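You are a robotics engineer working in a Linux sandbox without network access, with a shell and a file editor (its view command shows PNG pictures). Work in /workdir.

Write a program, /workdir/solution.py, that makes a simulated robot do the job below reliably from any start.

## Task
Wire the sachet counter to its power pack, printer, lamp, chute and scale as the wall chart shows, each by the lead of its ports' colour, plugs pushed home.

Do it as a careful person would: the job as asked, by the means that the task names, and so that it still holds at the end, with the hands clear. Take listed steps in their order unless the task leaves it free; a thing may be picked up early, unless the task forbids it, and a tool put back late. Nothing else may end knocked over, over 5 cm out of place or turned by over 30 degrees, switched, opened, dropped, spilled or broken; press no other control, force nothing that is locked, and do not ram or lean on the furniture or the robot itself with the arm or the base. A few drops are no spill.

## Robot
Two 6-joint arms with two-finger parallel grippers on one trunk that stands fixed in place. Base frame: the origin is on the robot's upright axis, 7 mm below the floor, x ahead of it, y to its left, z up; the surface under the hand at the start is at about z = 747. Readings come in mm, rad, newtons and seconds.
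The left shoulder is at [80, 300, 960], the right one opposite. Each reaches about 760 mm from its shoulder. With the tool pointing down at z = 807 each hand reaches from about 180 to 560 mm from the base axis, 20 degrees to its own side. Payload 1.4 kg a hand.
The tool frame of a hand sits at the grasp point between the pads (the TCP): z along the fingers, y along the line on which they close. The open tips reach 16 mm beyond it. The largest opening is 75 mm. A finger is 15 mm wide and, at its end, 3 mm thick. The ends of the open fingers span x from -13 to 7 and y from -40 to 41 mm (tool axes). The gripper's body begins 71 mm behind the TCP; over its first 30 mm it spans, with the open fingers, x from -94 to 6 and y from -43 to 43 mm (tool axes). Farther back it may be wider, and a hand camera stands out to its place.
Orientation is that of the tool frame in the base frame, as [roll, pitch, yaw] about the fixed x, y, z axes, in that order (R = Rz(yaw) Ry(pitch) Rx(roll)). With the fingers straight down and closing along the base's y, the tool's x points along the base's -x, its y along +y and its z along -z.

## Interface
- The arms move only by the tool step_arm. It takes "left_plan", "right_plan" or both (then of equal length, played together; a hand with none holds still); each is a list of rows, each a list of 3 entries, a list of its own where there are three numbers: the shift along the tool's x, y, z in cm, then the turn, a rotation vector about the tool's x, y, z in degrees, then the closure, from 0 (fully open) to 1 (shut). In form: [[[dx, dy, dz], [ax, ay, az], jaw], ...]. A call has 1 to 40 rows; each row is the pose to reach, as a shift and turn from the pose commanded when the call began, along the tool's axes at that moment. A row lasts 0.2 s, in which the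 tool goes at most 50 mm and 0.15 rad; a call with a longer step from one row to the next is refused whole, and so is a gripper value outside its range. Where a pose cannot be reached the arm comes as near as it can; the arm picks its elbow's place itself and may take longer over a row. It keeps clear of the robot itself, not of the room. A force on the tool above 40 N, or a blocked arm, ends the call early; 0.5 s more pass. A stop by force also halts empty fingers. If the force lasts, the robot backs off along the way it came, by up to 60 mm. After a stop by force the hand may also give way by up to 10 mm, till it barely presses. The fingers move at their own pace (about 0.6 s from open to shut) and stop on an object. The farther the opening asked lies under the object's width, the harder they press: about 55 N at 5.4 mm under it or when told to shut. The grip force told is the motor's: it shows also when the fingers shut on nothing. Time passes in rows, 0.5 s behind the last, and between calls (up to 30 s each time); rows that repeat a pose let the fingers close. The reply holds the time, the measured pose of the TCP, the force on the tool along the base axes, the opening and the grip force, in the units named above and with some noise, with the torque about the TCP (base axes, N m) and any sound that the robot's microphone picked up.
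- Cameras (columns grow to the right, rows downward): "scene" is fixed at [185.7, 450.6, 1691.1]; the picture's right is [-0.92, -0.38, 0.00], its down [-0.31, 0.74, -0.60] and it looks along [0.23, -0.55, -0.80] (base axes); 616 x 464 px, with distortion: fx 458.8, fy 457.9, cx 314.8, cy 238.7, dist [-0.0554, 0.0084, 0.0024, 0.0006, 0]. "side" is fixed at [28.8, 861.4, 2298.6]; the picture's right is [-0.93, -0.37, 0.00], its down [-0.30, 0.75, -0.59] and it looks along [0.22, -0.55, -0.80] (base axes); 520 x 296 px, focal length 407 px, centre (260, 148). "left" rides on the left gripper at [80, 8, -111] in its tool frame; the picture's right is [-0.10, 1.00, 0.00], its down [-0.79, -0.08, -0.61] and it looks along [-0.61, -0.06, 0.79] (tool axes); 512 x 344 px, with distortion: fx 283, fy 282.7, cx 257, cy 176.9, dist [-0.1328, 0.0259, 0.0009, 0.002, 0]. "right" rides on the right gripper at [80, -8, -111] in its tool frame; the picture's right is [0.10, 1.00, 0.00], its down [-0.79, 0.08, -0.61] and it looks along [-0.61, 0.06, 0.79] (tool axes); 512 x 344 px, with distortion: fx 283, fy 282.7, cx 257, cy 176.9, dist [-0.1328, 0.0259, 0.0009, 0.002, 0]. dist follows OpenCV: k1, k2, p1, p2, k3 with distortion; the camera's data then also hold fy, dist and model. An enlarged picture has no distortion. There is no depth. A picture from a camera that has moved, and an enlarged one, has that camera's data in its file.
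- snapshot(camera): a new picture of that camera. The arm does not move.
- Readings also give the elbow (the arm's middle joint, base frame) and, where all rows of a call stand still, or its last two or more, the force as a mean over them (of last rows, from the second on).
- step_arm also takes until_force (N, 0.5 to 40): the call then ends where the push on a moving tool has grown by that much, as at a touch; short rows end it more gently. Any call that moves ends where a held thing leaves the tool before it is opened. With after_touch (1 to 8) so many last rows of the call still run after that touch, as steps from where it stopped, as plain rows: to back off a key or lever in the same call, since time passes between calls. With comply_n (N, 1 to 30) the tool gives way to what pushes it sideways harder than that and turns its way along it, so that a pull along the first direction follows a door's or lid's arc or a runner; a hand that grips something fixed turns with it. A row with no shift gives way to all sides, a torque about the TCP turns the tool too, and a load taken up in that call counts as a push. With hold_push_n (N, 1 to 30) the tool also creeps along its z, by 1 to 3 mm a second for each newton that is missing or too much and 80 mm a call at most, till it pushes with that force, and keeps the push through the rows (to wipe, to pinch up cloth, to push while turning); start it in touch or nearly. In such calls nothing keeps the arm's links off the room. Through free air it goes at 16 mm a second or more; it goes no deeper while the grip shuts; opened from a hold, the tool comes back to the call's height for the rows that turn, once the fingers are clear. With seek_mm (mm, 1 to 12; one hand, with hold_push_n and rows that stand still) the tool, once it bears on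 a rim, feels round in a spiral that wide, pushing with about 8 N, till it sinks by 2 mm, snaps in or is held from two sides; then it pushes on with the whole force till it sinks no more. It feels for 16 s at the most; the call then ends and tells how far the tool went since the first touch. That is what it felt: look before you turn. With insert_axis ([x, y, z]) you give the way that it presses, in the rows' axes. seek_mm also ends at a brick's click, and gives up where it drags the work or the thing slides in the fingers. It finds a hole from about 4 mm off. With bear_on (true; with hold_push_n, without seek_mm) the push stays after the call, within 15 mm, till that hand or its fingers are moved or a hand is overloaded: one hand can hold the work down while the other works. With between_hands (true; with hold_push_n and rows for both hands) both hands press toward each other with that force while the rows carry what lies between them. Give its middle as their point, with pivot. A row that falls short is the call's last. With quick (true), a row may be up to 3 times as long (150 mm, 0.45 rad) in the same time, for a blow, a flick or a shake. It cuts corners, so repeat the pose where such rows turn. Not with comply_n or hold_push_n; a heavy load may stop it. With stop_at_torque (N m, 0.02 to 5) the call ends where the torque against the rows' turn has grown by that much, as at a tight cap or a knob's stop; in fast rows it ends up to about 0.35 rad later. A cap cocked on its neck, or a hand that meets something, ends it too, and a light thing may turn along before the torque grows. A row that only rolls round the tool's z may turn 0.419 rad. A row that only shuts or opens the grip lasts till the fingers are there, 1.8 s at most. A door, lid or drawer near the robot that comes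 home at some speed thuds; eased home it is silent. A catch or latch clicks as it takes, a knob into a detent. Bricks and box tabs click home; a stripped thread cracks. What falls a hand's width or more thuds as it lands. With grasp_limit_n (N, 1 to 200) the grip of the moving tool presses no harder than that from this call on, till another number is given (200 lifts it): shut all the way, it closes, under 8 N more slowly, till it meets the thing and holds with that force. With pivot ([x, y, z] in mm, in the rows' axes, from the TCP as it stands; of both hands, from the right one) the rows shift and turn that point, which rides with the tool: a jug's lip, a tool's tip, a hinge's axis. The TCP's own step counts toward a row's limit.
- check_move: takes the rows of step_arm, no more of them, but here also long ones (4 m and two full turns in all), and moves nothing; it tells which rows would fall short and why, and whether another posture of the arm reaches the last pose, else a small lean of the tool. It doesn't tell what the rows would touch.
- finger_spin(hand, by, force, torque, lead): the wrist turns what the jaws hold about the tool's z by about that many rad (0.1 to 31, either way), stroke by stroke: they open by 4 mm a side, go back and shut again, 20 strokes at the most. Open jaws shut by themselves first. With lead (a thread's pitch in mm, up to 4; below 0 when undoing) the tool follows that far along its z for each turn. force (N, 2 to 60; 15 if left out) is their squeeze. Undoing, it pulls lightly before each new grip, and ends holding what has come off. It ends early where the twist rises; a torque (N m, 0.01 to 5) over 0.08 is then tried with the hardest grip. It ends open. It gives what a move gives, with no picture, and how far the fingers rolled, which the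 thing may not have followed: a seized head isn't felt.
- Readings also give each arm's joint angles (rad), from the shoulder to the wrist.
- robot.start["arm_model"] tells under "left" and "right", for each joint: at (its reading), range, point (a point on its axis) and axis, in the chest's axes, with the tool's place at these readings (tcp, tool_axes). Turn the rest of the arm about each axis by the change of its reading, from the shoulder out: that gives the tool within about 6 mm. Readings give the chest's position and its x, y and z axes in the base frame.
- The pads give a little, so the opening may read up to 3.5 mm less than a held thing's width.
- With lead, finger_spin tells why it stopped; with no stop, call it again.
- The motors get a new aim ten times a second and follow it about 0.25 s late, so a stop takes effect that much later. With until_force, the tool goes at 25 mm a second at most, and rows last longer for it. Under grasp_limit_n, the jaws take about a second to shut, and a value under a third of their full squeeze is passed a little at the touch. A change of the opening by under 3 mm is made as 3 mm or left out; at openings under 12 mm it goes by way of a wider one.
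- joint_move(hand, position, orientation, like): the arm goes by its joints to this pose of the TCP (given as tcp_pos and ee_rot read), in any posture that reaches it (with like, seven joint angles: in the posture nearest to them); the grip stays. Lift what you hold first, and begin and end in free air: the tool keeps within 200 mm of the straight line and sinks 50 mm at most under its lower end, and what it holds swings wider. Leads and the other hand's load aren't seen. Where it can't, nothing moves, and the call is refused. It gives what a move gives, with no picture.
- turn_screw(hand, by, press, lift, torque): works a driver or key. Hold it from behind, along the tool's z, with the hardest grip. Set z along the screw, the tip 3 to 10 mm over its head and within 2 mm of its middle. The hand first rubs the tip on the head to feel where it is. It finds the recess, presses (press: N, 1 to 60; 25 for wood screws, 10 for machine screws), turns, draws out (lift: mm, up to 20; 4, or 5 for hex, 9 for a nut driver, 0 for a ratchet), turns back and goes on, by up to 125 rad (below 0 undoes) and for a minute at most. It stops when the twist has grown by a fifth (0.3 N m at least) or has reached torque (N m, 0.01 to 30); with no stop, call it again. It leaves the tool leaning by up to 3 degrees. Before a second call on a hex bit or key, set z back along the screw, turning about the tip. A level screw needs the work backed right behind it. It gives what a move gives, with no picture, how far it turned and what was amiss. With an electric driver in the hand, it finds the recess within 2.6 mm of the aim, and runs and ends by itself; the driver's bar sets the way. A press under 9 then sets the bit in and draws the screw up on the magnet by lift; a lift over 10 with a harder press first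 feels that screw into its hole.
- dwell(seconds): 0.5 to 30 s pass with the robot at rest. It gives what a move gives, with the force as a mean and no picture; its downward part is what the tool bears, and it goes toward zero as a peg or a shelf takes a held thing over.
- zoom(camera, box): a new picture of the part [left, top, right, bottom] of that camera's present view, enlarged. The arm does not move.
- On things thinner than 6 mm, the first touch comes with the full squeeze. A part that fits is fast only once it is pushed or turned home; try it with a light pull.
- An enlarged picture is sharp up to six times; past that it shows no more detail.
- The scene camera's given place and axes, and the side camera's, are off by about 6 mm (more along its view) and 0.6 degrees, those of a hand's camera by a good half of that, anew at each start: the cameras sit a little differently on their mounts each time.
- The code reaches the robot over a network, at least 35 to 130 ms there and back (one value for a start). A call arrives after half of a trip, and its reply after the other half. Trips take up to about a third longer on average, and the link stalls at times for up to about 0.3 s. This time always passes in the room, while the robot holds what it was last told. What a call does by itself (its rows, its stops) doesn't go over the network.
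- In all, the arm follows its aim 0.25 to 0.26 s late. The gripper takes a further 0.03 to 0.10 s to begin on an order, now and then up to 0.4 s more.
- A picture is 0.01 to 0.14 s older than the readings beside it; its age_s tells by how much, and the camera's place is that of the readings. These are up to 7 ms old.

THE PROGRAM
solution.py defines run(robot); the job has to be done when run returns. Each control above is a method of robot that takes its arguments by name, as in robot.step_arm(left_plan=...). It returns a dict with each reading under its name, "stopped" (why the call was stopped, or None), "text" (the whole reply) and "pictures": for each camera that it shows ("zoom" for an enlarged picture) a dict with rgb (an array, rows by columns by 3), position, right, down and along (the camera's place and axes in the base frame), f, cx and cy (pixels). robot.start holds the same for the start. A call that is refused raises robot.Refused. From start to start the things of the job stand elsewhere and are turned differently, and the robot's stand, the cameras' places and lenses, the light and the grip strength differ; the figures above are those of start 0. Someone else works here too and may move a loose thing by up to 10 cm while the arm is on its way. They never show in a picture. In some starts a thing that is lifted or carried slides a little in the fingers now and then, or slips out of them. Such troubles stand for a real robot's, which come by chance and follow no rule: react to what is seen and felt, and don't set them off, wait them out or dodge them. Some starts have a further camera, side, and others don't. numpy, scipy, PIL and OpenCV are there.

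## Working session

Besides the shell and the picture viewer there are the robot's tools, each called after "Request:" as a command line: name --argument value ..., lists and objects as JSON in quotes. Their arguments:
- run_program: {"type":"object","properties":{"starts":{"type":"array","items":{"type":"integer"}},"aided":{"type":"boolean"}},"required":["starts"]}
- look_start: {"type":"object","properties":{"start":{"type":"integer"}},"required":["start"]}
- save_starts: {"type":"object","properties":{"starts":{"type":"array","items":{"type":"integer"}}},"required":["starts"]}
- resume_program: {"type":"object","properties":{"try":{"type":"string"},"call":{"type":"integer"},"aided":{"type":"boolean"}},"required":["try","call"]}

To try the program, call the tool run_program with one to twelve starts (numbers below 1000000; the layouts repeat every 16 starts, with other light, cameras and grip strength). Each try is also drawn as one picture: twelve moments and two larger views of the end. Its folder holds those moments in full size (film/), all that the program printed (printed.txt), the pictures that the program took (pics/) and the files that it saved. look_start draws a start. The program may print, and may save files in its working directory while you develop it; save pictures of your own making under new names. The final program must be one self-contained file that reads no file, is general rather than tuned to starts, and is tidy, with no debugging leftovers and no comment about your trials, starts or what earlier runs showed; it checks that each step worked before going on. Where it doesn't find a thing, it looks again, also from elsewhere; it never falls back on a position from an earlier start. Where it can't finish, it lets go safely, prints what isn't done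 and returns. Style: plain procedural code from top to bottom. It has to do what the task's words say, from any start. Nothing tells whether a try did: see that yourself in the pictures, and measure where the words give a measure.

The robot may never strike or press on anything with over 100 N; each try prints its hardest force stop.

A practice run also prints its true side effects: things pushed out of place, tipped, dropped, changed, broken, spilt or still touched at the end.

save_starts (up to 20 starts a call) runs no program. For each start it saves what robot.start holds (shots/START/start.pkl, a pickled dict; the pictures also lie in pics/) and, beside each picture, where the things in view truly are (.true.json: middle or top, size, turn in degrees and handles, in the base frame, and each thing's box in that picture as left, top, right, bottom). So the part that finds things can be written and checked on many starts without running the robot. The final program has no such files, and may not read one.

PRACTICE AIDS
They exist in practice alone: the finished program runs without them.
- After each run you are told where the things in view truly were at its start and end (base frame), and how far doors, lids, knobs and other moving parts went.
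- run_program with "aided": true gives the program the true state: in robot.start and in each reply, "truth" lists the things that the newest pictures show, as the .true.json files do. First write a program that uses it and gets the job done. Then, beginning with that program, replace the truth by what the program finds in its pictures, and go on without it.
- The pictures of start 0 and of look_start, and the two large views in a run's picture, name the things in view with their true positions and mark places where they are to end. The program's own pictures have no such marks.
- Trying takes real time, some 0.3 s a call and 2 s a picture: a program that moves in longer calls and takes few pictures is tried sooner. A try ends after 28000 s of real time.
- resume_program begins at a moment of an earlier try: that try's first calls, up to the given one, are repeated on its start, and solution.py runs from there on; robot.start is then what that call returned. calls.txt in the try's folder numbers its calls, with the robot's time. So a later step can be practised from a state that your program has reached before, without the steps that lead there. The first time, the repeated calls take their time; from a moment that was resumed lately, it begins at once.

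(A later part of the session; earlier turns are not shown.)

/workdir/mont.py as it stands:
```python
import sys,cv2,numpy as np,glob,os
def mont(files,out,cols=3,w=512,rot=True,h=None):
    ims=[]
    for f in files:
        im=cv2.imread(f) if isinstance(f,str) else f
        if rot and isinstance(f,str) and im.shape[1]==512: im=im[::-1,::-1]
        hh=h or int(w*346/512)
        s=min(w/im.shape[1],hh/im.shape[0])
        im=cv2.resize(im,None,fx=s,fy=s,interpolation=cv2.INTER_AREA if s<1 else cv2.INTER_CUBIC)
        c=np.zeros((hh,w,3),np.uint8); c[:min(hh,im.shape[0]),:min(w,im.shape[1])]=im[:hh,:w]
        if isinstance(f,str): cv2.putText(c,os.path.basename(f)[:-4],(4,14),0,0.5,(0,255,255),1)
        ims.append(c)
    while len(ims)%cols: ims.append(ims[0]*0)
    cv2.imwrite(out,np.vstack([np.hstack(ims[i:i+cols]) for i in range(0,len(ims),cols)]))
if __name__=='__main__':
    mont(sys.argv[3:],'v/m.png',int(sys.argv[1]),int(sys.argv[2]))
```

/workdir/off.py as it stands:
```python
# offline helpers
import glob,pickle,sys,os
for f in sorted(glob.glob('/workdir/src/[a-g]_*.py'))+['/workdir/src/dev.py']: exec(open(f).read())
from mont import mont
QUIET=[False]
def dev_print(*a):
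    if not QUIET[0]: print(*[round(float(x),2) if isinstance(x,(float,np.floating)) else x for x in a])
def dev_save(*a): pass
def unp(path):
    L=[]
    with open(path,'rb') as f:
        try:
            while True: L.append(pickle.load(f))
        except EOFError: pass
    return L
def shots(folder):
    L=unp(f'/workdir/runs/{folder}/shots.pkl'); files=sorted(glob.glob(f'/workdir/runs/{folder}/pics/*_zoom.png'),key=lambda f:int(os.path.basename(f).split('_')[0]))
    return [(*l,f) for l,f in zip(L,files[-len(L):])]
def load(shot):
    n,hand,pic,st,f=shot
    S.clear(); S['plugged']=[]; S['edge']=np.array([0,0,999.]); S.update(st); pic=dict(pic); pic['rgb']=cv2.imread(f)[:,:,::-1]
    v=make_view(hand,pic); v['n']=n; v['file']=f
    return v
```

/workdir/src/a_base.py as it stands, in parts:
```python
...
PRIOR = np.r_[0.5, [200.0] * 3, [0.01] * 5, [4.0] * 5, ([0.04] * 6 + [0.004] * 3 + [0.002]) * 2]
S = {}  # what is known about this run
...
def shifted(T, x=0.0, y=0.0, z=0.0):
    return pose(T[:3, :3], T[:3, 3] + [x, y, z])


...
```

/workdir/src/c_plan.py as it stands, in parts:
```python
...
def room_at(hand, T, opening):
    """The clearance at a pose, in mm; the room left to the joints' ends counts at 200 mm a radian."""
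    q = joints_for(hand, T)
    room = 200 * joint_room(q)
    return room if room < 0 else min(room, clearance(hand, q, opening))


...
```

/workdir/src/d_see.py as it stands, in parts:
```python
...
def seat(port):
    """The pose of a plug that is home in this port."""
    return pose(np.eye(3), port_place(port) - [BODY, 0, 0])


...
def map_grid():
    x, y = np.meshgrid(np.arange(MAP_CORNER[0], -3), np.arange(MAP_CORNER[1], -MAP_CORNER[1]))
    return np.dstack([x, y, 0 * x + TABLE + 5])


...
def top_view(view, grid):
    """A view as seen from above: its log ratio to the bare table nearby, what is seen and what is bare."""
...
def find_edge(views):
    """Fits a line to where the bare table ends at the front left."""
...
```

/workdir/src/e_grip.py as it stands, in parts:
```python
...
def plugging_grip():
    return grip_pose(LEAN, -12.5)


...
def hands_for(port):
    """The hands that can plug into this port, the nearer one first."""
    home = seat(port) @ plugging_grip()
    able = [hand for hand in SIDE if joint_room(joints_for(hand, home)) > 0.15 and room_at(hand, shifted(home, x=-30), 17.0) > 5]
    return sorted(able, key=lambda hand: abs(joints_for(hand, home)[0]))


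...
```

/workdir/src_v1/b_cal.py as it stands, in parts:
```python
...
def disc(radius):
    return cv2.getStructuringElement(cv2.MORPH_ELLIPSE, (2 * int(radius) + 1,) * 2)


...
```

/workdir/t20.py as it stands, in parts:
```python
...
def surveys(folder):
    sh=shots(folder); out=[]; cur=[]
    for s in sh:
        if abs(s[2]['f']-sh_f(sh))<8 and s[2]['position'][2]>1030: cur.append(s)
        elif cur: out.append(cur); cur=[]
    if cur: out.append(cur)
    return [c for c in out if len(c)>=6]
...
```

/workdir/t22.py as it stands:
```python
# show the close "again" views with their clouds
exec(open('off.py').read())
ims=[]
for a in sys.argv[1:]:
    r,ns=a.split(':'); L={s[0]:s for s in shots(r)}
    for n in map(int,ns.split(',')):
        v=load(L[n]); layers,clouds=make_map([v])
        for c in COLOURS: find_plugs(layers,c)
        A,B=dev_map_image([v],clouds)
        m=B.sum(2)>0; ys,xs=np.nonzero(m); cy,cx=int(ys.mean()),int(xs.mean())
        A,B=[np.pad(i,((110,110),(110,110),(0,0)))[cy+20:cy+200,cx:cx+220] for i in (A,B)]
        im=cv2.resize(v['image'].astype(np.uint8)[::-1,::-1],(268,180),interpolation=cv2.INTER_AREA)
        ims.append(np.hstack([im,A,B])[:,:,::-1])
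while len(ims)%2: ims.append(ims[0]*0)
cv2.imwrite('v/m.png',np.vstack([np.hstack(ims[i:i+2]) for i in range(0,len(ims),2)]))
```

View /workdir/v/m.png

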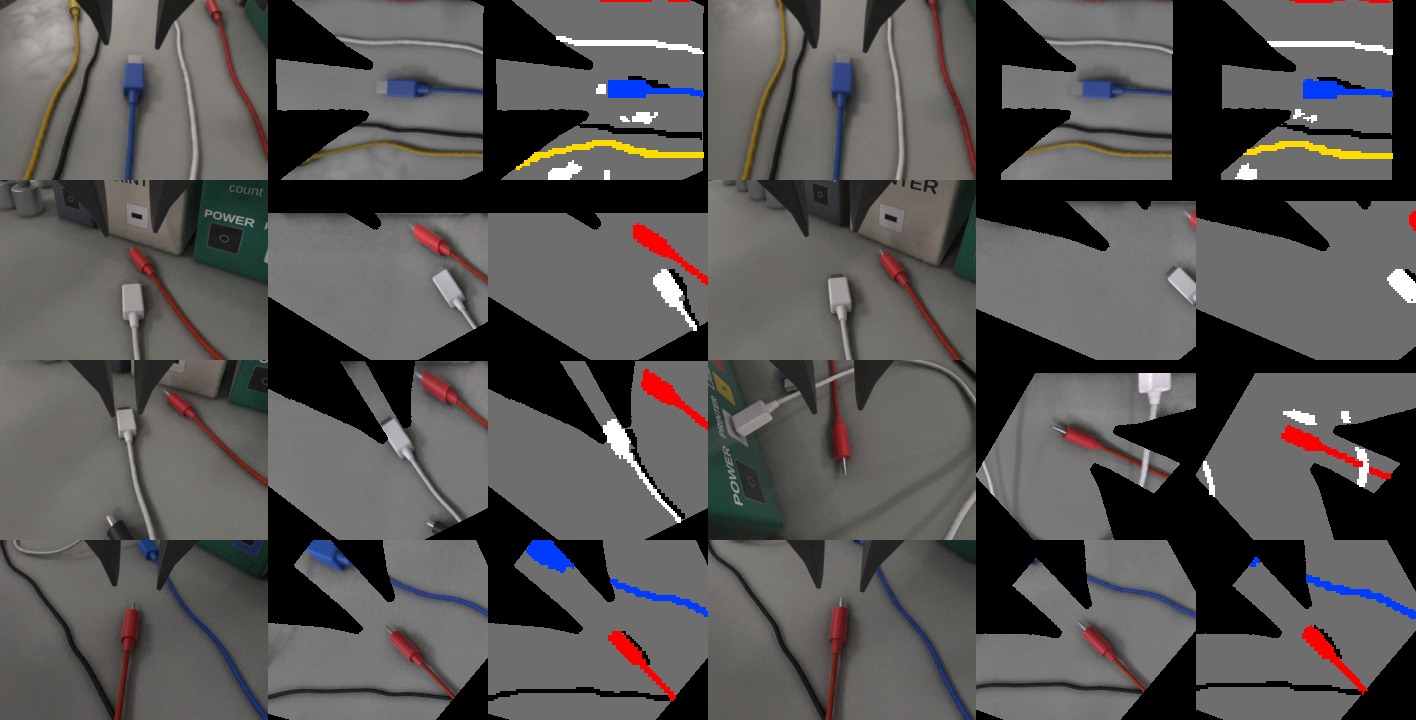

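```bash
cd /workdir && cat > lg.sh <<'E'
#!/bin/bash
# lg.sh run pattern [width] [first call] [last call]   (never more than 70 lines)
awk -F'[|\\]]' -v a=${4:-0} -v b=${5:-999999} '$2>=a && $2<=b' runs/$1/log.txt | grep -h "$2" | sed -e 's/  */ /g' -e 's/\[ /[/g' -e 's/ \]/]/g' -e 's/\(\.[0-9]\)[0-9]\([] ]\)/\1\2/g' -e 's/array//g' -e 's/\.,/,/g' -e 's/^\[[0-9.]*|/[/' | cut -c1-${3:-150} | head -${N:-70}
E
export OMP_NUM_THREADS=1 OPENBLAS_NUM_THREADS=1; cat t20.py | head -20; ./lg.sh 015_start2 "MOVE\|TROUBLE" 110 180 360;  ./lg.sh 015_start3 "MOVE\|TROUBLE" 110 0 170; python3 t22.py 015_start2:221,248,311,349 015_start3:103,166 | head
```

```text
from off import *
import time
def surveys(folder):
    sh=shots(folder); out=[]; cur=[]
    for s in sh:
        if abs(s[2]['f']-sh_f(sh))<8 and s[2]['position'][2]>1030: cur.append(s)
        elif cur: out.append(cur); cur=[]
    if cur: out.append(cur)
    return [c for c in out if len(c)>=6]
def sh_f(sh):
    fs=[round(s[2]['f']) for s in sh if s[2]['position'][2]>1030 and s[0]>60]
    return max(set(fs),key=fs.count)
if __name__=="__main__":
  ims=[]
  for folder in sys.argv[1:]:
    for k,sv in enumerate(surveys(folder)):
        views=[load(s) for s in sv]; t=time.time()
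        QUIET[0]=k>0
        find_edge(views); t1=time.time(); QUIET[0]=True
        L,C=make_map(views); t2=time.time()
[181] MOVE left black 5 behind 0 [([-132, 260, 120.]), ([-130, 265, 60.])] grip [-0.3 0. -1.] 43
[216] MOVE left black 5 behind 0 [([-133, 281, 80.])] grip [0.7 0. -0.7] 0
[221] TROUBLE the black lead has moved
[243] MOVE left black 5 behind 0 [([-133, 280, 80.])] grip [0.7 0. -0.7] 14
[248] TROUBLE the black lead has moved
[270] MOVE left black 5 behind 0 [([-133, 281, 80.]), ([-110, 315, 60.])] grip [-0. 0. -1.] 25
[306] MOVE left black 5 behind 0 [([-109, 317, 60.])] grip [0.7 0. -0.7] 6
[311] TROUBLE the black lead has moved
[333] MOVE left black 0 behind 0 [([-78, -98, -80.])] grip [0.7 0. -0.7] 15
[352] TROUBLE the black plug is not where it was expected
[98] MOVE left black 5 behind 0 [([-109, 291, 75.])] grip [0.7 0. -0.7] 41
[103] TROUBLE the black lead has moved
[125] MOVE left black 5 behind 0 [([-110, 290, 75.]), ([-110, 290, 60.])] grip [-0. 0. -1.] 13
[161] MOVE left black 5 behind 0 [([-110, 289, 60.])] grip [0.7 0. -0.7] 14
[166] TROUBLE the black lead has moved
  plug black [-131.  282.] 80 0.64
  plug black [-131.  282.] 80 0.64
  plug black [-131.  279.] 80 0.61
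  plug black [-131.  282.] 80 0.65
  plug black [-131.  283.] 80 0.65
  plug black [-131.  280.] 80 0.63
  plug black [-133.  266.] -105 0.52
  plug black [-105.  324.] 65 0.65
  plug black [-106.  318.] 60 0.64Traceback (most recent call last):
  File "/workdir/t22.py", line 7, in <module>
    v=load(L[n]); layers,clouds=make_map([v])
           ~^^^
KeyError: 349
```

View /workdir/v/m.png

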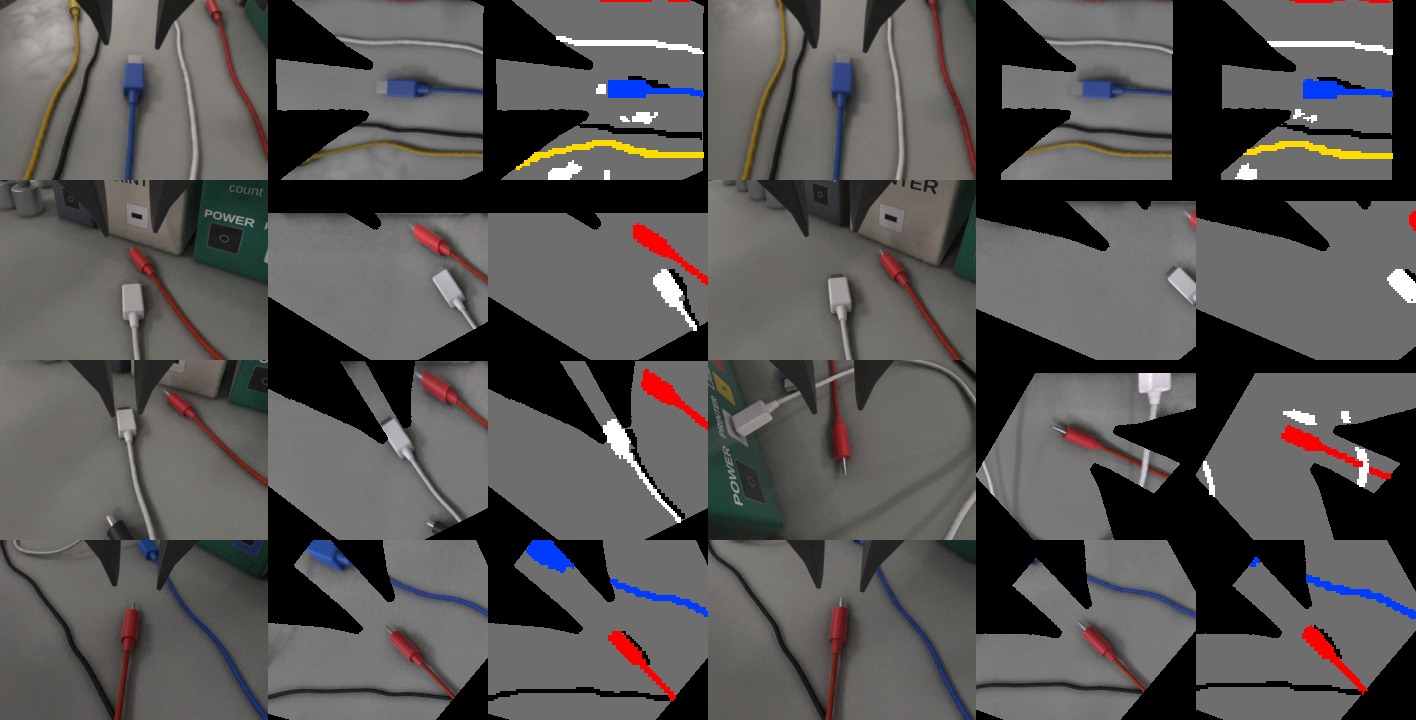

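```bash
cd /workdir && export OMP_NUM_THREADS=1 OPENBLAS_NUM_THREADS=1; ./lg.sh 015_start2 "fit\|shut\|down\|held" 110 334 353; python3 t22.py 015_start2:221,311,352 015_start3:103 >/dev/null; cat > t23.py <<'E'
from t20 import *
QUIET[0]=True
for folder in sys.argv[1:]:
    sv=surveys(folder)[0]; views=[load(s) for s in sv]; find_edge(views); grid=map_grid(); rows=[]
    for view in views:
        shade, ground, seen, _ = top_view(view, grid)
        grey = shade.mean(2)
        thin_dark = cv2.morphologyEx(np.where(seen, grey, -3), cv2.MORPH_CLOSE, disc(14)) - grey
        thin_light = grey - cv2.morphologyEx(np.where(seen, grey, 3), cv2.MORPH_OPEN, disc(16))
        r, g, b = rgb = np.moveaxis(shade - ground, -1, 0)
        sheet = {"black": np.minimum(-rgb.max(0), thin_dark + 0.1), "white": np.minimum(rgb.min(0), thin_light)}
        rows.append([cv2.blur(sheet[c] * seen, (9, 9))[:, :-9].max() for c in sheet])
    print(folder,np.array(rows).T.round(1).tolist())
E
python3 t23.py 015_start0 015_start1 015_start2 015_start3 $(cd runs; ls -d 014_start* | tail -4)
```

```text
[340] fit black [0.0 0.3 -1.5 -6.2 -0.6 -0.0] 1.46
[343] fit black [1.8 -0.3 0.0 0. 1. 1.0] 1.83
[346] down [1.2 0.9 -0.2 -2.4 2.9 -1.1]
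[347] shut 11.5 3.25
[352] fit black [0.1 4.1 0.2 0.6 -0.0 1.5] 0.37
[352] fit black [1.1 6.5 -1.1 0.7 -0.7 3.2] 0.4
015_start0 [[1.0, 1.100000023841858, 1.399999976158142, 0.699999988079071, 1.100000023841858, 1.100000023841858, 0.699999988079071, 1.100000023841858], [0.4000000059604645, 0.4000000059604645, 0.10000000149011612, 0.30000001192092896, 0.4000000059604645, 0.30000001192092896, 0.4000000059604645, 0.30000001192092896]]
015_start1 [[1.0, 1.100000023841858, 0.8999999761581421, 0.800000011920929, 0.8999999761581421, 1.2000000476837158, 0.8999999761581421, 1.100000023841858], [0.4000000059604645, 0.4000000059604645, 0.30000001192092896, 0.10000000149011612, 0.10000000149011612, 0.10000000149011612, 0.4000000059604645, 0.4000000059604645]]
015_start2 [[1.0, 1.100000023841858, 0.4000000059604645, 1.2000000476837158, 0.5, 1.2999999523162842, 1.2999999523162842, 1.2999999523162842], [0.30000001192092896, 0.4000000059604645, 0.10000000149011612, 0.10000000149011612, 0.0, 0.0, 0.5, 0.4000000059604645]]
015_start3 [[1.399999976158142, 1.2000000476837158, 1.399999976158142, 1.100000023841858, 1.0, 1.2000000476837158, 0.5, 1.2000000476837158], [0.30000001192092896, 0.30000001192092896, 0.20000000298023224, 0.0, 0.30000001192092896, 0.30000001192092896, 0.30000001192092896, 0.30000001192092896]]
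014_start11 [[1.100000023841858, 1.2000000476837158, 1.2999999523162842, 1.2000000476837158, 0.699999988079071, 1.0, 0.5, 1.2000000476837158], [0.30000001192092896, 0.0, 0.30000001192092896, 0.30000001192092896, 0.10000000149011612, 0.20000000298023224, 0.30000001192092896, 0.30000001192092896]]
014_start3 [[1.2999999523162842, 1.100000023841858, 1.399999976158142, 1.2000000476837158, 1.0, 1.2999999523162842, 0.6000000238418579, 1.100000023841858], [0.30000001192092896, 0.4000000059604645, 0.30000001192092896, 0.30000001192092896, 0.30000001192092896, 0.30000001192092896, 0.30000001192092896, 0.30000001192092896]]
014_start5 [[1.2000000476837158, 0.8999999761581421, 1.100000023841858, 1.0, 1.0, 1.0, 0.4000000059604645, 1.100000023841858], [0.5, 0.30000001192092896, 0.6000000238418579, 0.6000000238418579, 0.6000000238418579, 0.6000000238418579, 0.6000000238418579, 0.6000000238418579]]
014_start6 [[0.800000011920929, 0.8999999761581421, 0.8999999761581421, 1.0, 0.30000001192092896, 1.399999976158142, 0.800000011920929, 0.800000011920929], [0.5, 0.4000000059604645, 0.5, 0.5, 0.10000000149011612, 0.5, 0.5, 0.5]]Traceback (most recent call last):
  File "/workdir/t22.py", line 7, in <module>
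    v=load(L[n]); layers,clouds=make_map([v])
                                ~~~~~~~~^^^^^
  File "<string>", line 104, in make_map
  File "<string>", line 54, in top_view
Trouble: the left camera does not see the table
```

View /workdir/v/m.png

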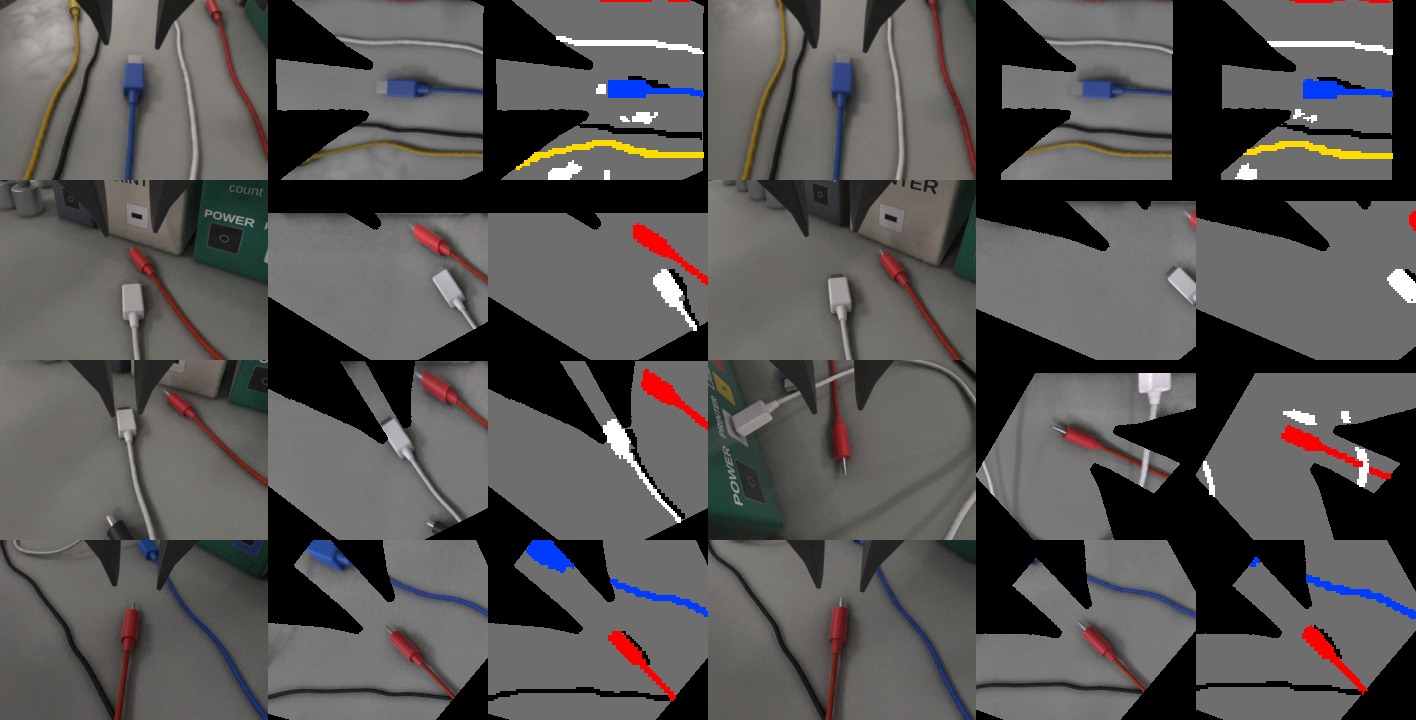

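```bash
cd /workdir && sed -i '2a os.environ["OMP_NUM_THREADS"]=os.environ["OPENBLAS_NUM_THREADS"]="1"\nif os.path.exists("/workdir/v/m.png"): os.remove("/workdir/v/m.png")' off.py; python3 t22.py 015_start2:221,311 015_start3:103,166 >/dev/null; python3 - <<'E'
import cv2,numpy as np,glob
a=cv2.imread('v/m.png'); fs=[cv2.resize(cv2.imread('runs/015_start2/dbg/%04d_fit.jpg'%n),(472,317)) for n in (340,343,352)]
cv2.imwrite('v/m.png',np.vstack([a,np.hstack(fs)]))
E
```

```text
(no output)
```

View /workdir/v/m.png

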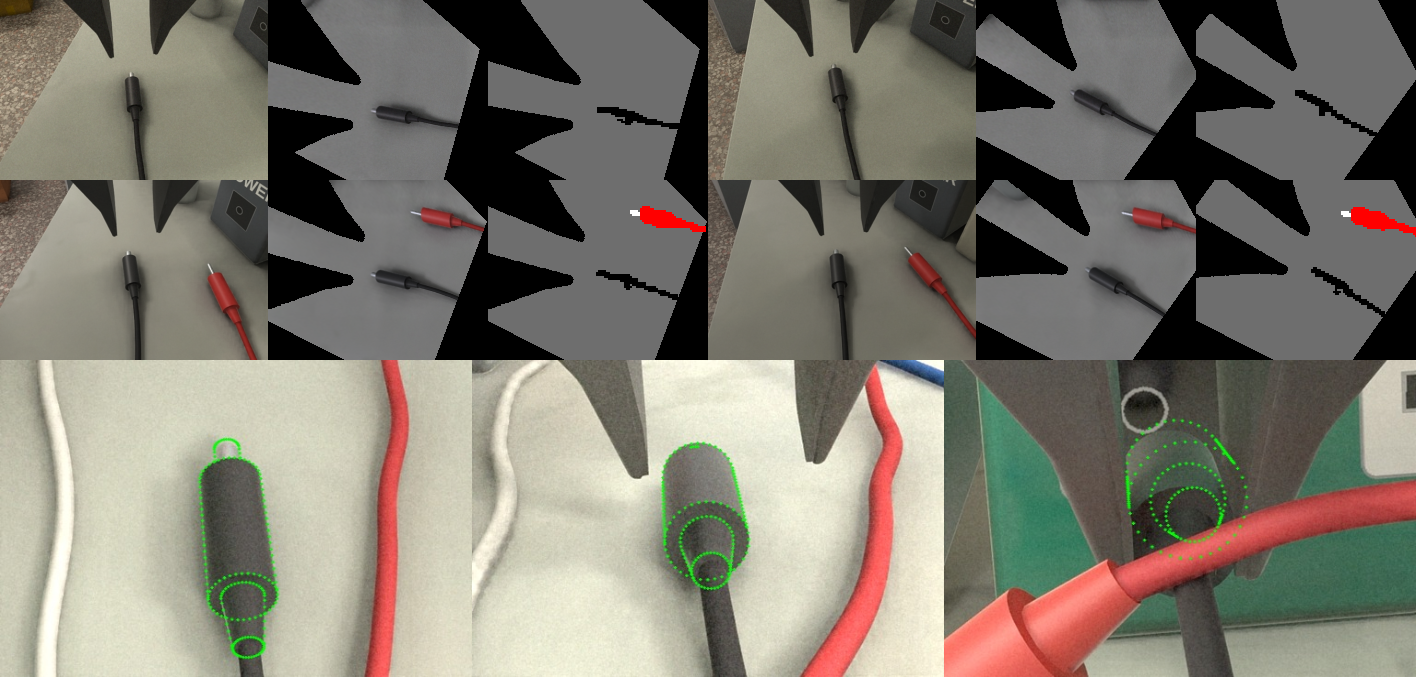

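```bash
cd /workdir && cat > t23.py <<'E'
from t20 import *
QUIET[0]=True
def raw(view):
    grid=map_grid()
    shade, ground, seen, _ = top_view(view, grid)
    grey = shade.mean(2)
    thin_dark = cv2.morphologyEx(np.where(seen, grey, -3), cv2.MORPH_CLOSE, disc(14)) - grey
    thin_light = grey - cv2.morphologyEx(np.where(seen, grey, 3), cv2.MORPH_OPEN, disc(16))
    r, g, b = rgb = np.moveaxis(shade - ground, -1, 0)
    w=np.minimum(cv2.distanceTransform(np.uint8(seen), cv2.DIST_L2, 3), 30) / np.linalg.norm(grid - view["camera"][:3, 3], axis=2) ** 2
    return np.minimum(-rgb.max(0), thin_dark + 0.1)*seen, np.minimum(rgb.min(0), thin_light)*seen, w
ims=[]
for folder in sys.argv[1:]:
    sv=surveys(folder)[0]; views=[load(s) for s in sv]; find_edge(views)
    R=np.array([raw(v) for v in views]); k=R[:,2].argmax(0); B,W,_=np.take_along_axis(R,k[None,None],0)[0]
    im=np.full(B.shape+(3,),110,np.uint8)
    for t,c in ((0.4,(0,200,0)),(0.6,(0,200,255)),(0.8,(0,0,255)),(1.0,(0,0,0))): im[B>t]=c
    for t,c in ((0.08,(255,150,100)),(0.15,(255,100,255)),(0.25,(255,255,255))): im[W>t]=c
    ims.append(im.transpose(1,0,2)[::-1,::-1][:,150:950])
cv2.imwrite('v/m.png',np.vstack([np.hstack(ims[i:i+2]) for i in range(0,len(ims),2)]))
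E
python3 t23.py 015_start0 015_start1 015_start2 015_start3 014_start6 014_start5
```

```text
(no output)
```

View /workdir/v/m.png

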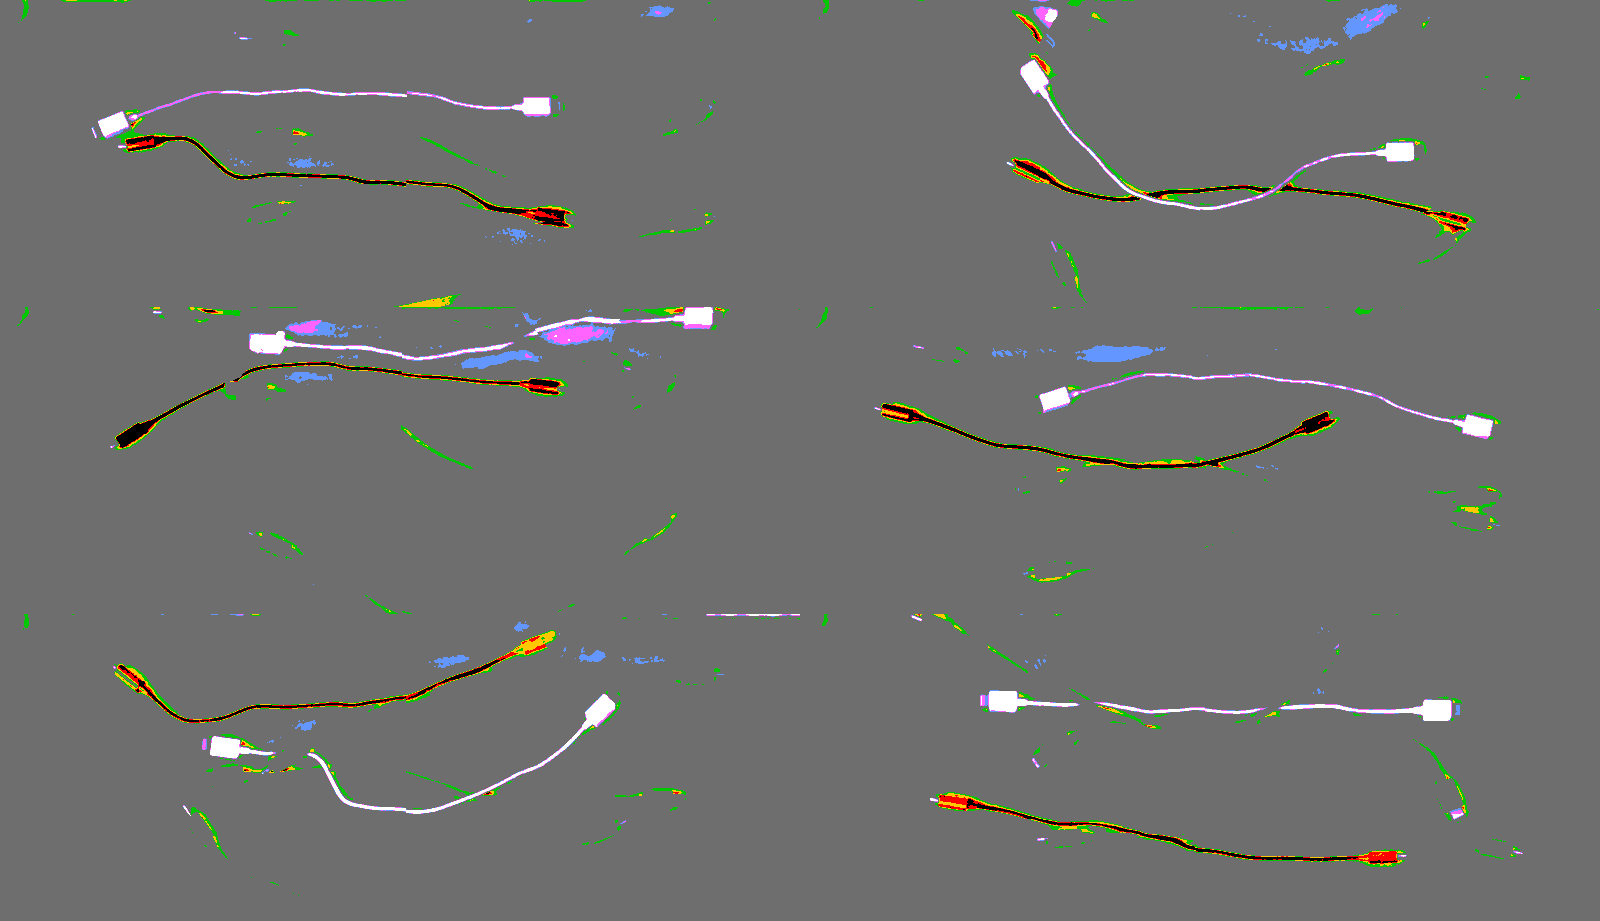

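```bash
cd /workdir && cat > mp.py <<'E'
# mp.py run:n,n,...  -> maps (photo + clouds), cropped
import sys,cv2,numpy as np,glob,os
if os.path.exists('v/m.png'): os.remove('v/m.png')
ims=[]; both=os.environ.get('B','1')=='1'; sc=float(os.environ.get('SC','0.8'))
for a in sys.argv[1:]:
    r,ns=a.split(':'); fs=sorted(glob.glob(f'runs/{r}/dbg/*_map.jpg')); ids=[int(os.path.basename(f)[:4]) for f in fs]
    pick=[]
    for part in ns.split(','):
        if '-' in part: lo,hi=map(int,part.split('-')); pick+=[i for i,n in enumerate(ids) if lo<=n<=hi]
        else: pick.append(int(np.argmin(np.abs(np.array(ids)-int(part)))))
    for i in pick:
        im=cv2.imread(fs[i]); A,B=im[:,130:1010].copy(),im[:,1210:2090]
        cv2.putText(A,'%s:%d'%(r.split('start')[1],ids[i]),(4,300),0,0.7,(0,255,255),2)
        ims+=[A,B] if both else [A]
while len(ims)%2: ims.append(ims[0]*0)
cv2.imwrite('v/m.png',cv2.resize(np.vstack([np.hstack(ims[i:i+2]) for i in range(0,len(ims),2)]),None,fx=sc,fy=sc,interpolation=cv2.INTER_AREA))
E
./lg.sh 015_start2 "MOVE\|TROUBLE\|snap" 100; B=0 python3 mp.py 015_start2:90,140,181,333,375,440,520,600,680,760,840,940
```

```text
[98] MOVE right red 8 behind 0 [([-58, -218, -105.]), ([-130, -285, -60.])] grip [0. 0.4 -0.9] 31
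[133] MOVE right red 8 behind 0 [([-134, -286, -60.])] grip [0.7 0. -0.7] 0
[160] >> ['heard: snap']
[181] MOVE left black 5 behind 0 [([-132, 260, 120.]), ([-130, 265, 60.])] grip [-0.3 0. -1.] 43
[216] MOVE left black 5 behind 0 [([-133, 281, 80.])] grip [0.7 0. -0.7] 0
[221] TROUBLE the black lead has moved
[243] MOVE left black 5 behind 0 [([-133, 280, 80.])] grip [0.7 0. -0.7] 14
[248] TROUBLE the black lead has moved
[270] MOVE left black 5 behind 0 [([-133, 281, 80.]), ([-110, 315, 60.])] grip [-0. 0. -1.] 25
[306] MOVE left black 5 behind 0 [([-109, 317, 60.])] grip [0.7 0. -0.7] 6
[311] TROUBLE the black lead has moved
[333] MOVE left black 0 behind 0 [([-78, -98, -80.])] grip [0.7 0. -0.7] 15
[352] TROUBLE the black plug is not where it was expected
[376] MOVE left black 5 behind 0 [([-127, 399, 40.])] grip [0.7 0. -0.7] 5
[403] >> ['heard: snap']
[424] MOVE left black 0 behind 0 [([-68, 66, -35.]), ([-170, 90, -100.])] grip [0.3 0.4 -0.9] 35
[460] MOVE right red 3 behind 0 [([-213, 91, 105.])] grip [0.7 0. -0.7] 8
[485] >> ['heard: snap']
[506] MOVE left black 0 behind 0 [([-164, 94, -45.])] grip [0.7 0. -0.7] 8
[532] >> ['heard: snap']
[553] MOVE left white 6 behind 0 [([-65, 139, 95.]), ([-110, 215, 60.])] grip [-0.3 -0.4 -0.9] 47
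[590] MOVE left white 6 behind 0 [([-110, 227, 65.])] grip [0.7 0. -0.7] 0
[620] >> ['heard: snap']
[641] MOVE right white 1 behind 0 [([-42, -168, -70.]), ([-190, 15, -120.])] grip [-0. 0.4 -0.9] 32
[680] MOVE left white 1 behind 195.0 [([-88, 4, -81.]), ([-176, 257, -100.])] grip [0.5 0. -0.9] 57
[714] MOVE right blue 9 behind 0 [([-93, -262, -55.]), ([-110, -285, -60.])] grip [0.3 -0. -1.] 57
[751] MOVE right blue 9 behind 0 [([-113, -287, -60.]), ([-110, -360, -60.])] grip [0.3 0. -1.] 23
[787] MOVE right blue 9 behind 0 [([-114, -356, -60.]), ([-150, -335, -60.])] grip [0.3 0. -1.] 20
[823] MOVE right blue 9 behind 0 [([-154, -333, -60.]), ([-130, -385, -60.])] grip [0. 0. -1.] 25
[858] MOVE right blue 9 behind 0 [([-132, -384, -60.]), ([-150, -260, -60.])] grip [0. 0. -1.] 32
[893] MOVE left white 1 behind 0 [([-131, 13, -65.])] grip [0.7 0. -0.7] 12
[896] TROUBLE another lead is in the way of the white one
[918] MOVE left white 1 behind 0 [([-132, 12, -65.])] grip [0.7 0. -0.7] 22
[924] TROUBLE another lead is in the way of the white one
[946] MOVE right white 1 behind 0 [([-131, 11, -65.]), ([-190, 115, -80.])] grip [-0. 0. -1.] 36
[950] TROUBLE another lead is in the way of the white one
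```

View /workdir/v/m.png

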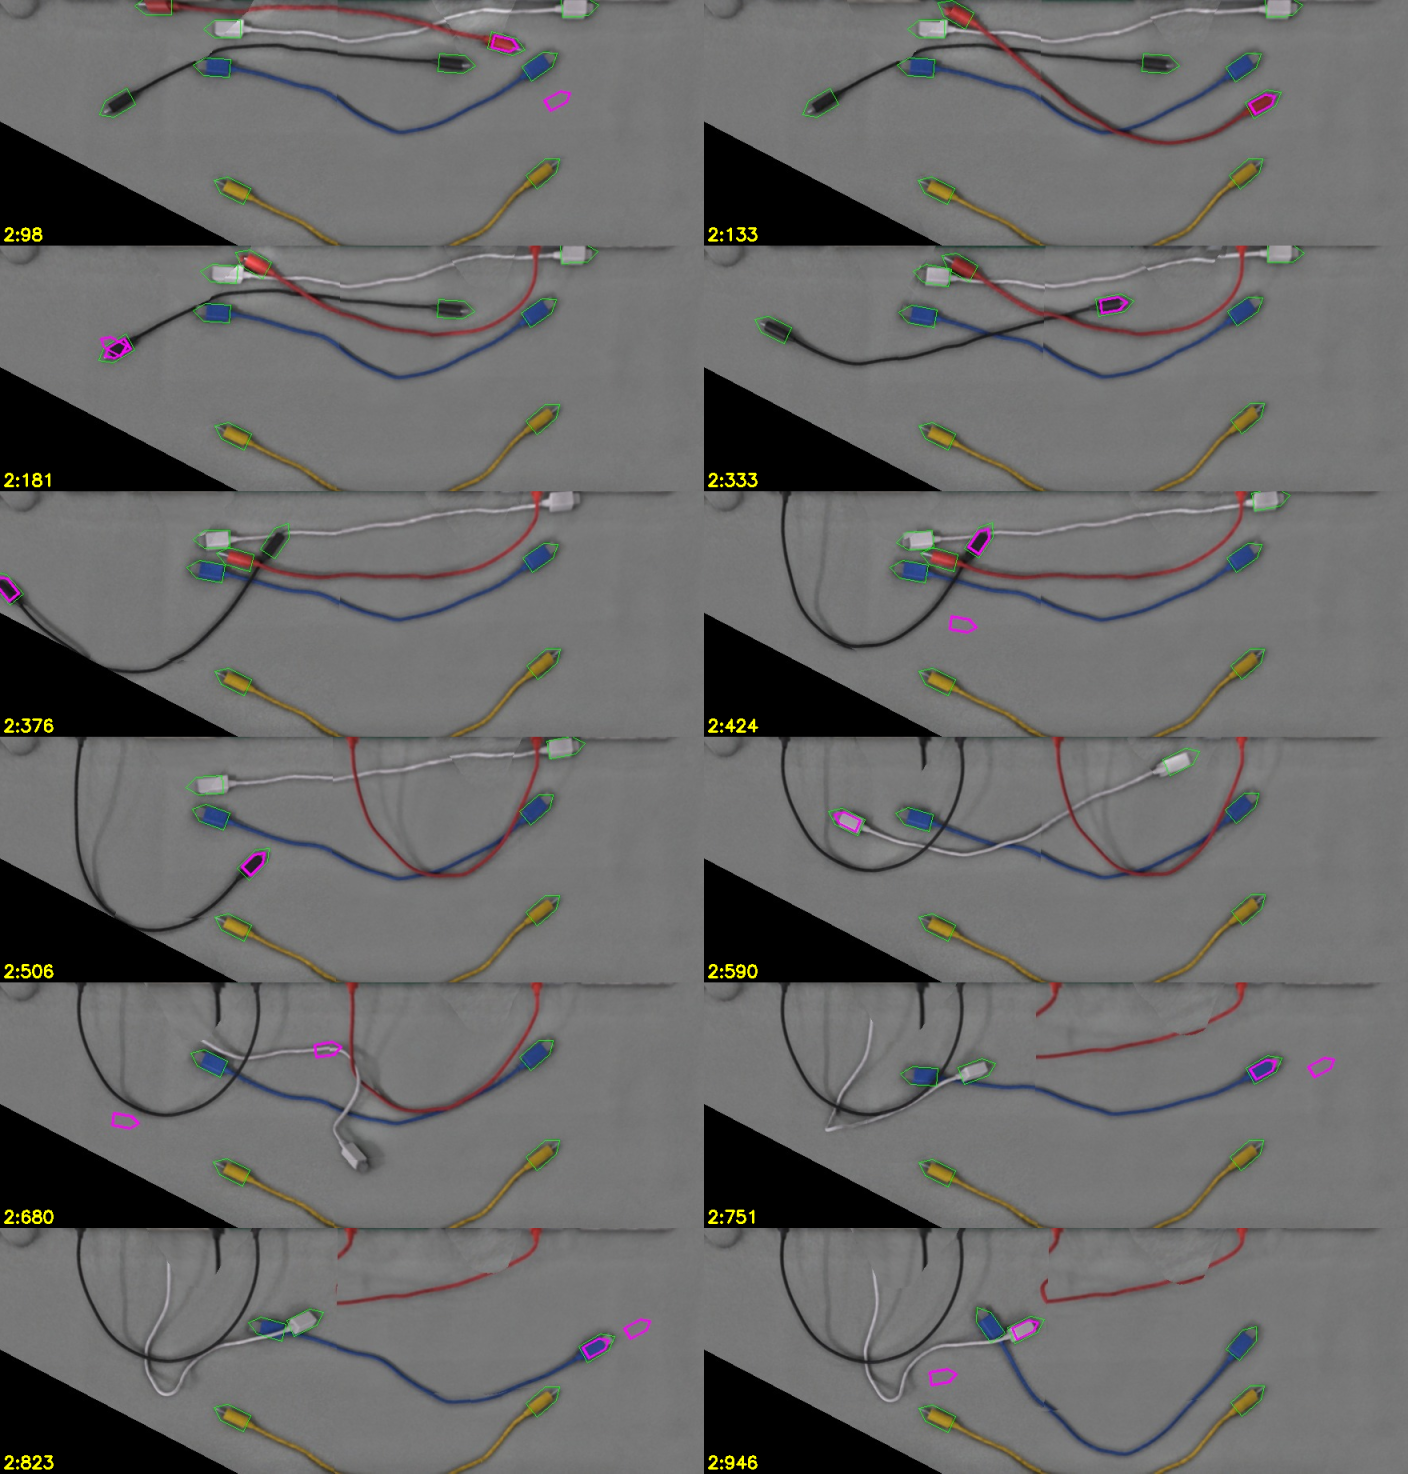

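```bash
cd /workdir && ls runs/015_start2/pics | awk -F_ '{print $2}' | sort | uniq -c; ls runs/015_start2/film; python3 - <<'E'
exec(open('off.py').read())
from t20 import *
sv=surveys('015_start2'); s=[x for x in sv if x[0][0]>790][0]
mont([cv2.imread(x[4])[::-1,::-1] for x in s],'v/m.png',4,380)
E
```

```text
      1 left.json
      1 left.png
      1 right.json
      1 right.png
      1 scene.json
      1 scene.png
      1 side.json
      1 side.png
    267 zoom.json
    267 zoom.png
00_0s.png
01_33s.png
02_82s.png
03_122s.png
04_173s.png
05_241s.png
06_375s.png
07_521s.png
08_643s.png
09_756s.png
10_938s.png
11_1089s.png
```

View /workdir/v/m.png

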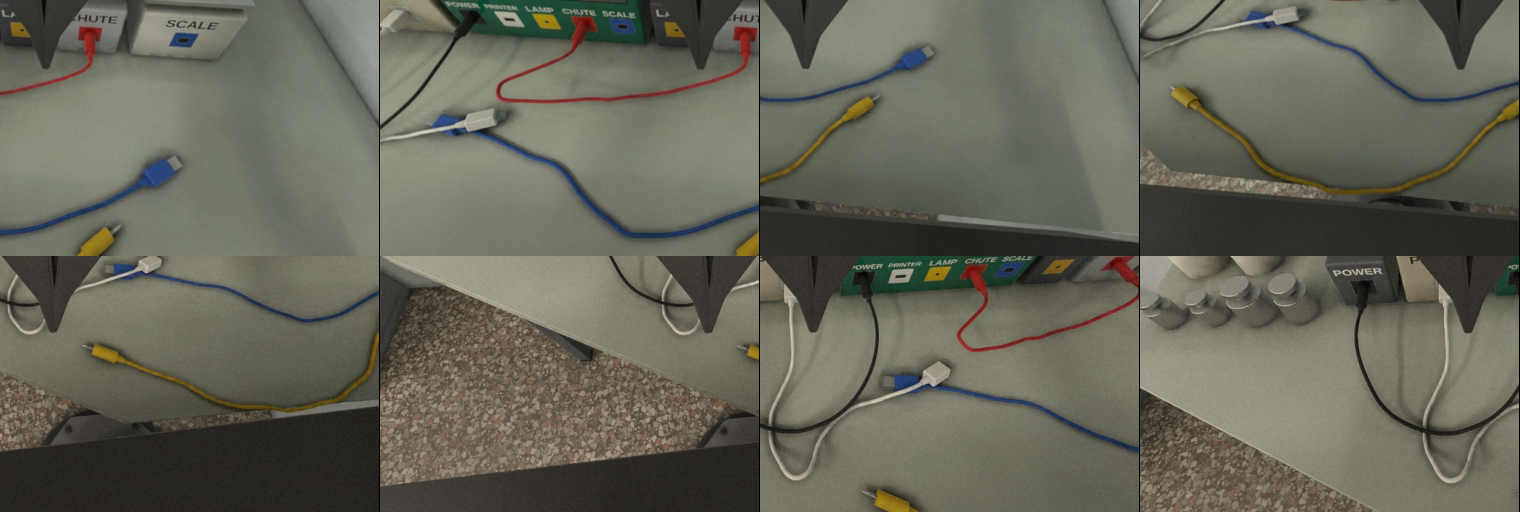

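```bash
cd /workdir && cat > t24.py <<'E'
from off import *
seen=set()
for d in sorted(glob.glob('runs/0*'),reverse=True):
    k=int(d.split('start')[1])
    if k in seen or not os.path.exists(d+'/shots.pkl'): continue
    st=unp(d+'/shots.pkl')[-1][3]
    if len(st.get('found',[]))<10 or len(st['cal'])!=len(PRIOR): continue
    seen.add(k); S.clear(); S.update(st)
    print(k,S['cal'][:4].round(2),'p9',[[int(room_at('right',shifted(seat(9)@plugging_grip(),x=x,z=z),17.)) for x in (0,-20,-34,-45)] for z in (0,24)],
      'p8',[int(room_at('right',shifted(seat(8)@plugging_grip(),x=x),17.)) for x in (0,-55)],'p5',[int(room_at('left',shifted(seat(5)@plugging_grip(),x=x),17.)) for x in (0,-55)],''.join('/'+''.join(h[0] for h in hands_for(p)) for p in range(10)))
E
python3 t24.py; python3 - <<'E'
import json,glob
for k in list(range(16))+list(range(100,116)):
    for f in glob.glob(f'/workdir/shots/{k}/pics/*scene.true.json')+glob.glob(f'/workdir/shots/{k}/*scene.true.json'):
        t=json.load(open(f)); t=t if isinstance(t,list) else t.get('things',t)
        w=[x for x in t if 'weight' in x['name']]
        if w: print(k,k%16,w[0]['yaw'],[round(c) for c in w[0]['centre'][:2]],end='; ')
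E
```

```text
3 [  0.08 487.5   29.21 773.31] p9 [[-12, 7, 21, 32], [-12, 7, 21, 32]] p8 [-12, 42] p5 [-12, 25] /lr/lr/rl/rl/rl/l/l/r/r/r
2 [ -0.02 486.45  -7.64 773.8 ] p9 [[-12, 7, 21, 32], [-12, 7, 21, 32]] p8 [-12, 42] p5 [-12, 25] /lr/lr/rl/rl/rl/l/l/r/r/r
1 [  0.09 533.97  16.75 767.2 ] p9 [[-12, 7, 21, 32], [-12, 7, 21, 32]] p8 [-12, 42] p5 [-12, 25] /lr/lr/lr/rl/rl/l/l/r/r/r
0 [ -0.2  465.86 -55.19 784.35] p9 [[-12, 7, 17, 6], [-12, 7, 17, 7]] p8 [-12, 20] p5 [-12, 25] /lr/lr/rl/rl/rl/l/l/r/r/r
6 [  0.19 538.23  92.04 781.93] p9 [[-12, 7, 21, 32], [-12, 7, 21, 32]] p8 [-12, 42] p5 [-12, 25] /l/lr/lr/lr/rl/l/l/r/r/r
5 [ -0.11 493.99 -35.   774.92] p9 [[-12, 7, 21, 32], [-12, 7, 21, 32]] p8 [-12, 42] p5 [-12, 25] /lr/lr/rl/rl/rl/l/l/r/r/r
11 [  0.01 533.32  14.35 776.9 ] p9 [[-12, 7, 21, 32], [-12, 7, 21, 32]] p8 [-12, 42] p5 [-12, 25] /lr/lr/lr/rl/rl/l/l/r/r/r
10 [ -0.06 506.39  82.01 767.11] p9 [[-12, 7, 21, 32], [-12, 7, 21, 32]] p8 [-12, 42] p5 [-12, 24] /l/lr/lr/lr/rl/l/l/rl/r/r
14 [ -0.16 471.38 -42.62 778.2 ] p9 [[-12, 7, 21, 25], [-12, 7, 21, 25]] p8 [-12, 34] p5 [-12, 25] /lr/lr/rl/rl/rl/l/l/r/r/r
0 0 -12.0 [531, 323]; 1 1 4.0 [502, 449]; 2 2 -1.0 [490, 376]; 3 3 2.0 [460, 400]; 5 5 -6.0 [528, 357]; 6 6 13.0 [438, 487]; 7 7 9.0 [457, 573]; 8 8 7.0 [420, 395]; 9 9 6.0 [476, 524]; 11 11 2.0 [511, 410]; 12 12 3.0 [461, 370]; 14 14 -9.0 [530, 343]; 15 15 3.0 [464, 374]; 100 4 3.0 [460, 463]; 101 5 -6.0 [528, 357]; 102 6 13.0 [438, 487]; 103 7 9.0 [457, 573]; 104 8 7.0 [420, 395]; 107 11 2.0 [511, 410]; 108 12 3.0 [461, 370]; 109 13 6.0 [432, 499]; 110 14 -9.0 [530, 343]; 111 15 3.0 [464, 374]; 112 0 -12.0 [531, 323]; 113 1 4.0 [506, 395]; 114 2 -1.0 [490, 376]; 115 3 2.0 [460, 400]; 
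```

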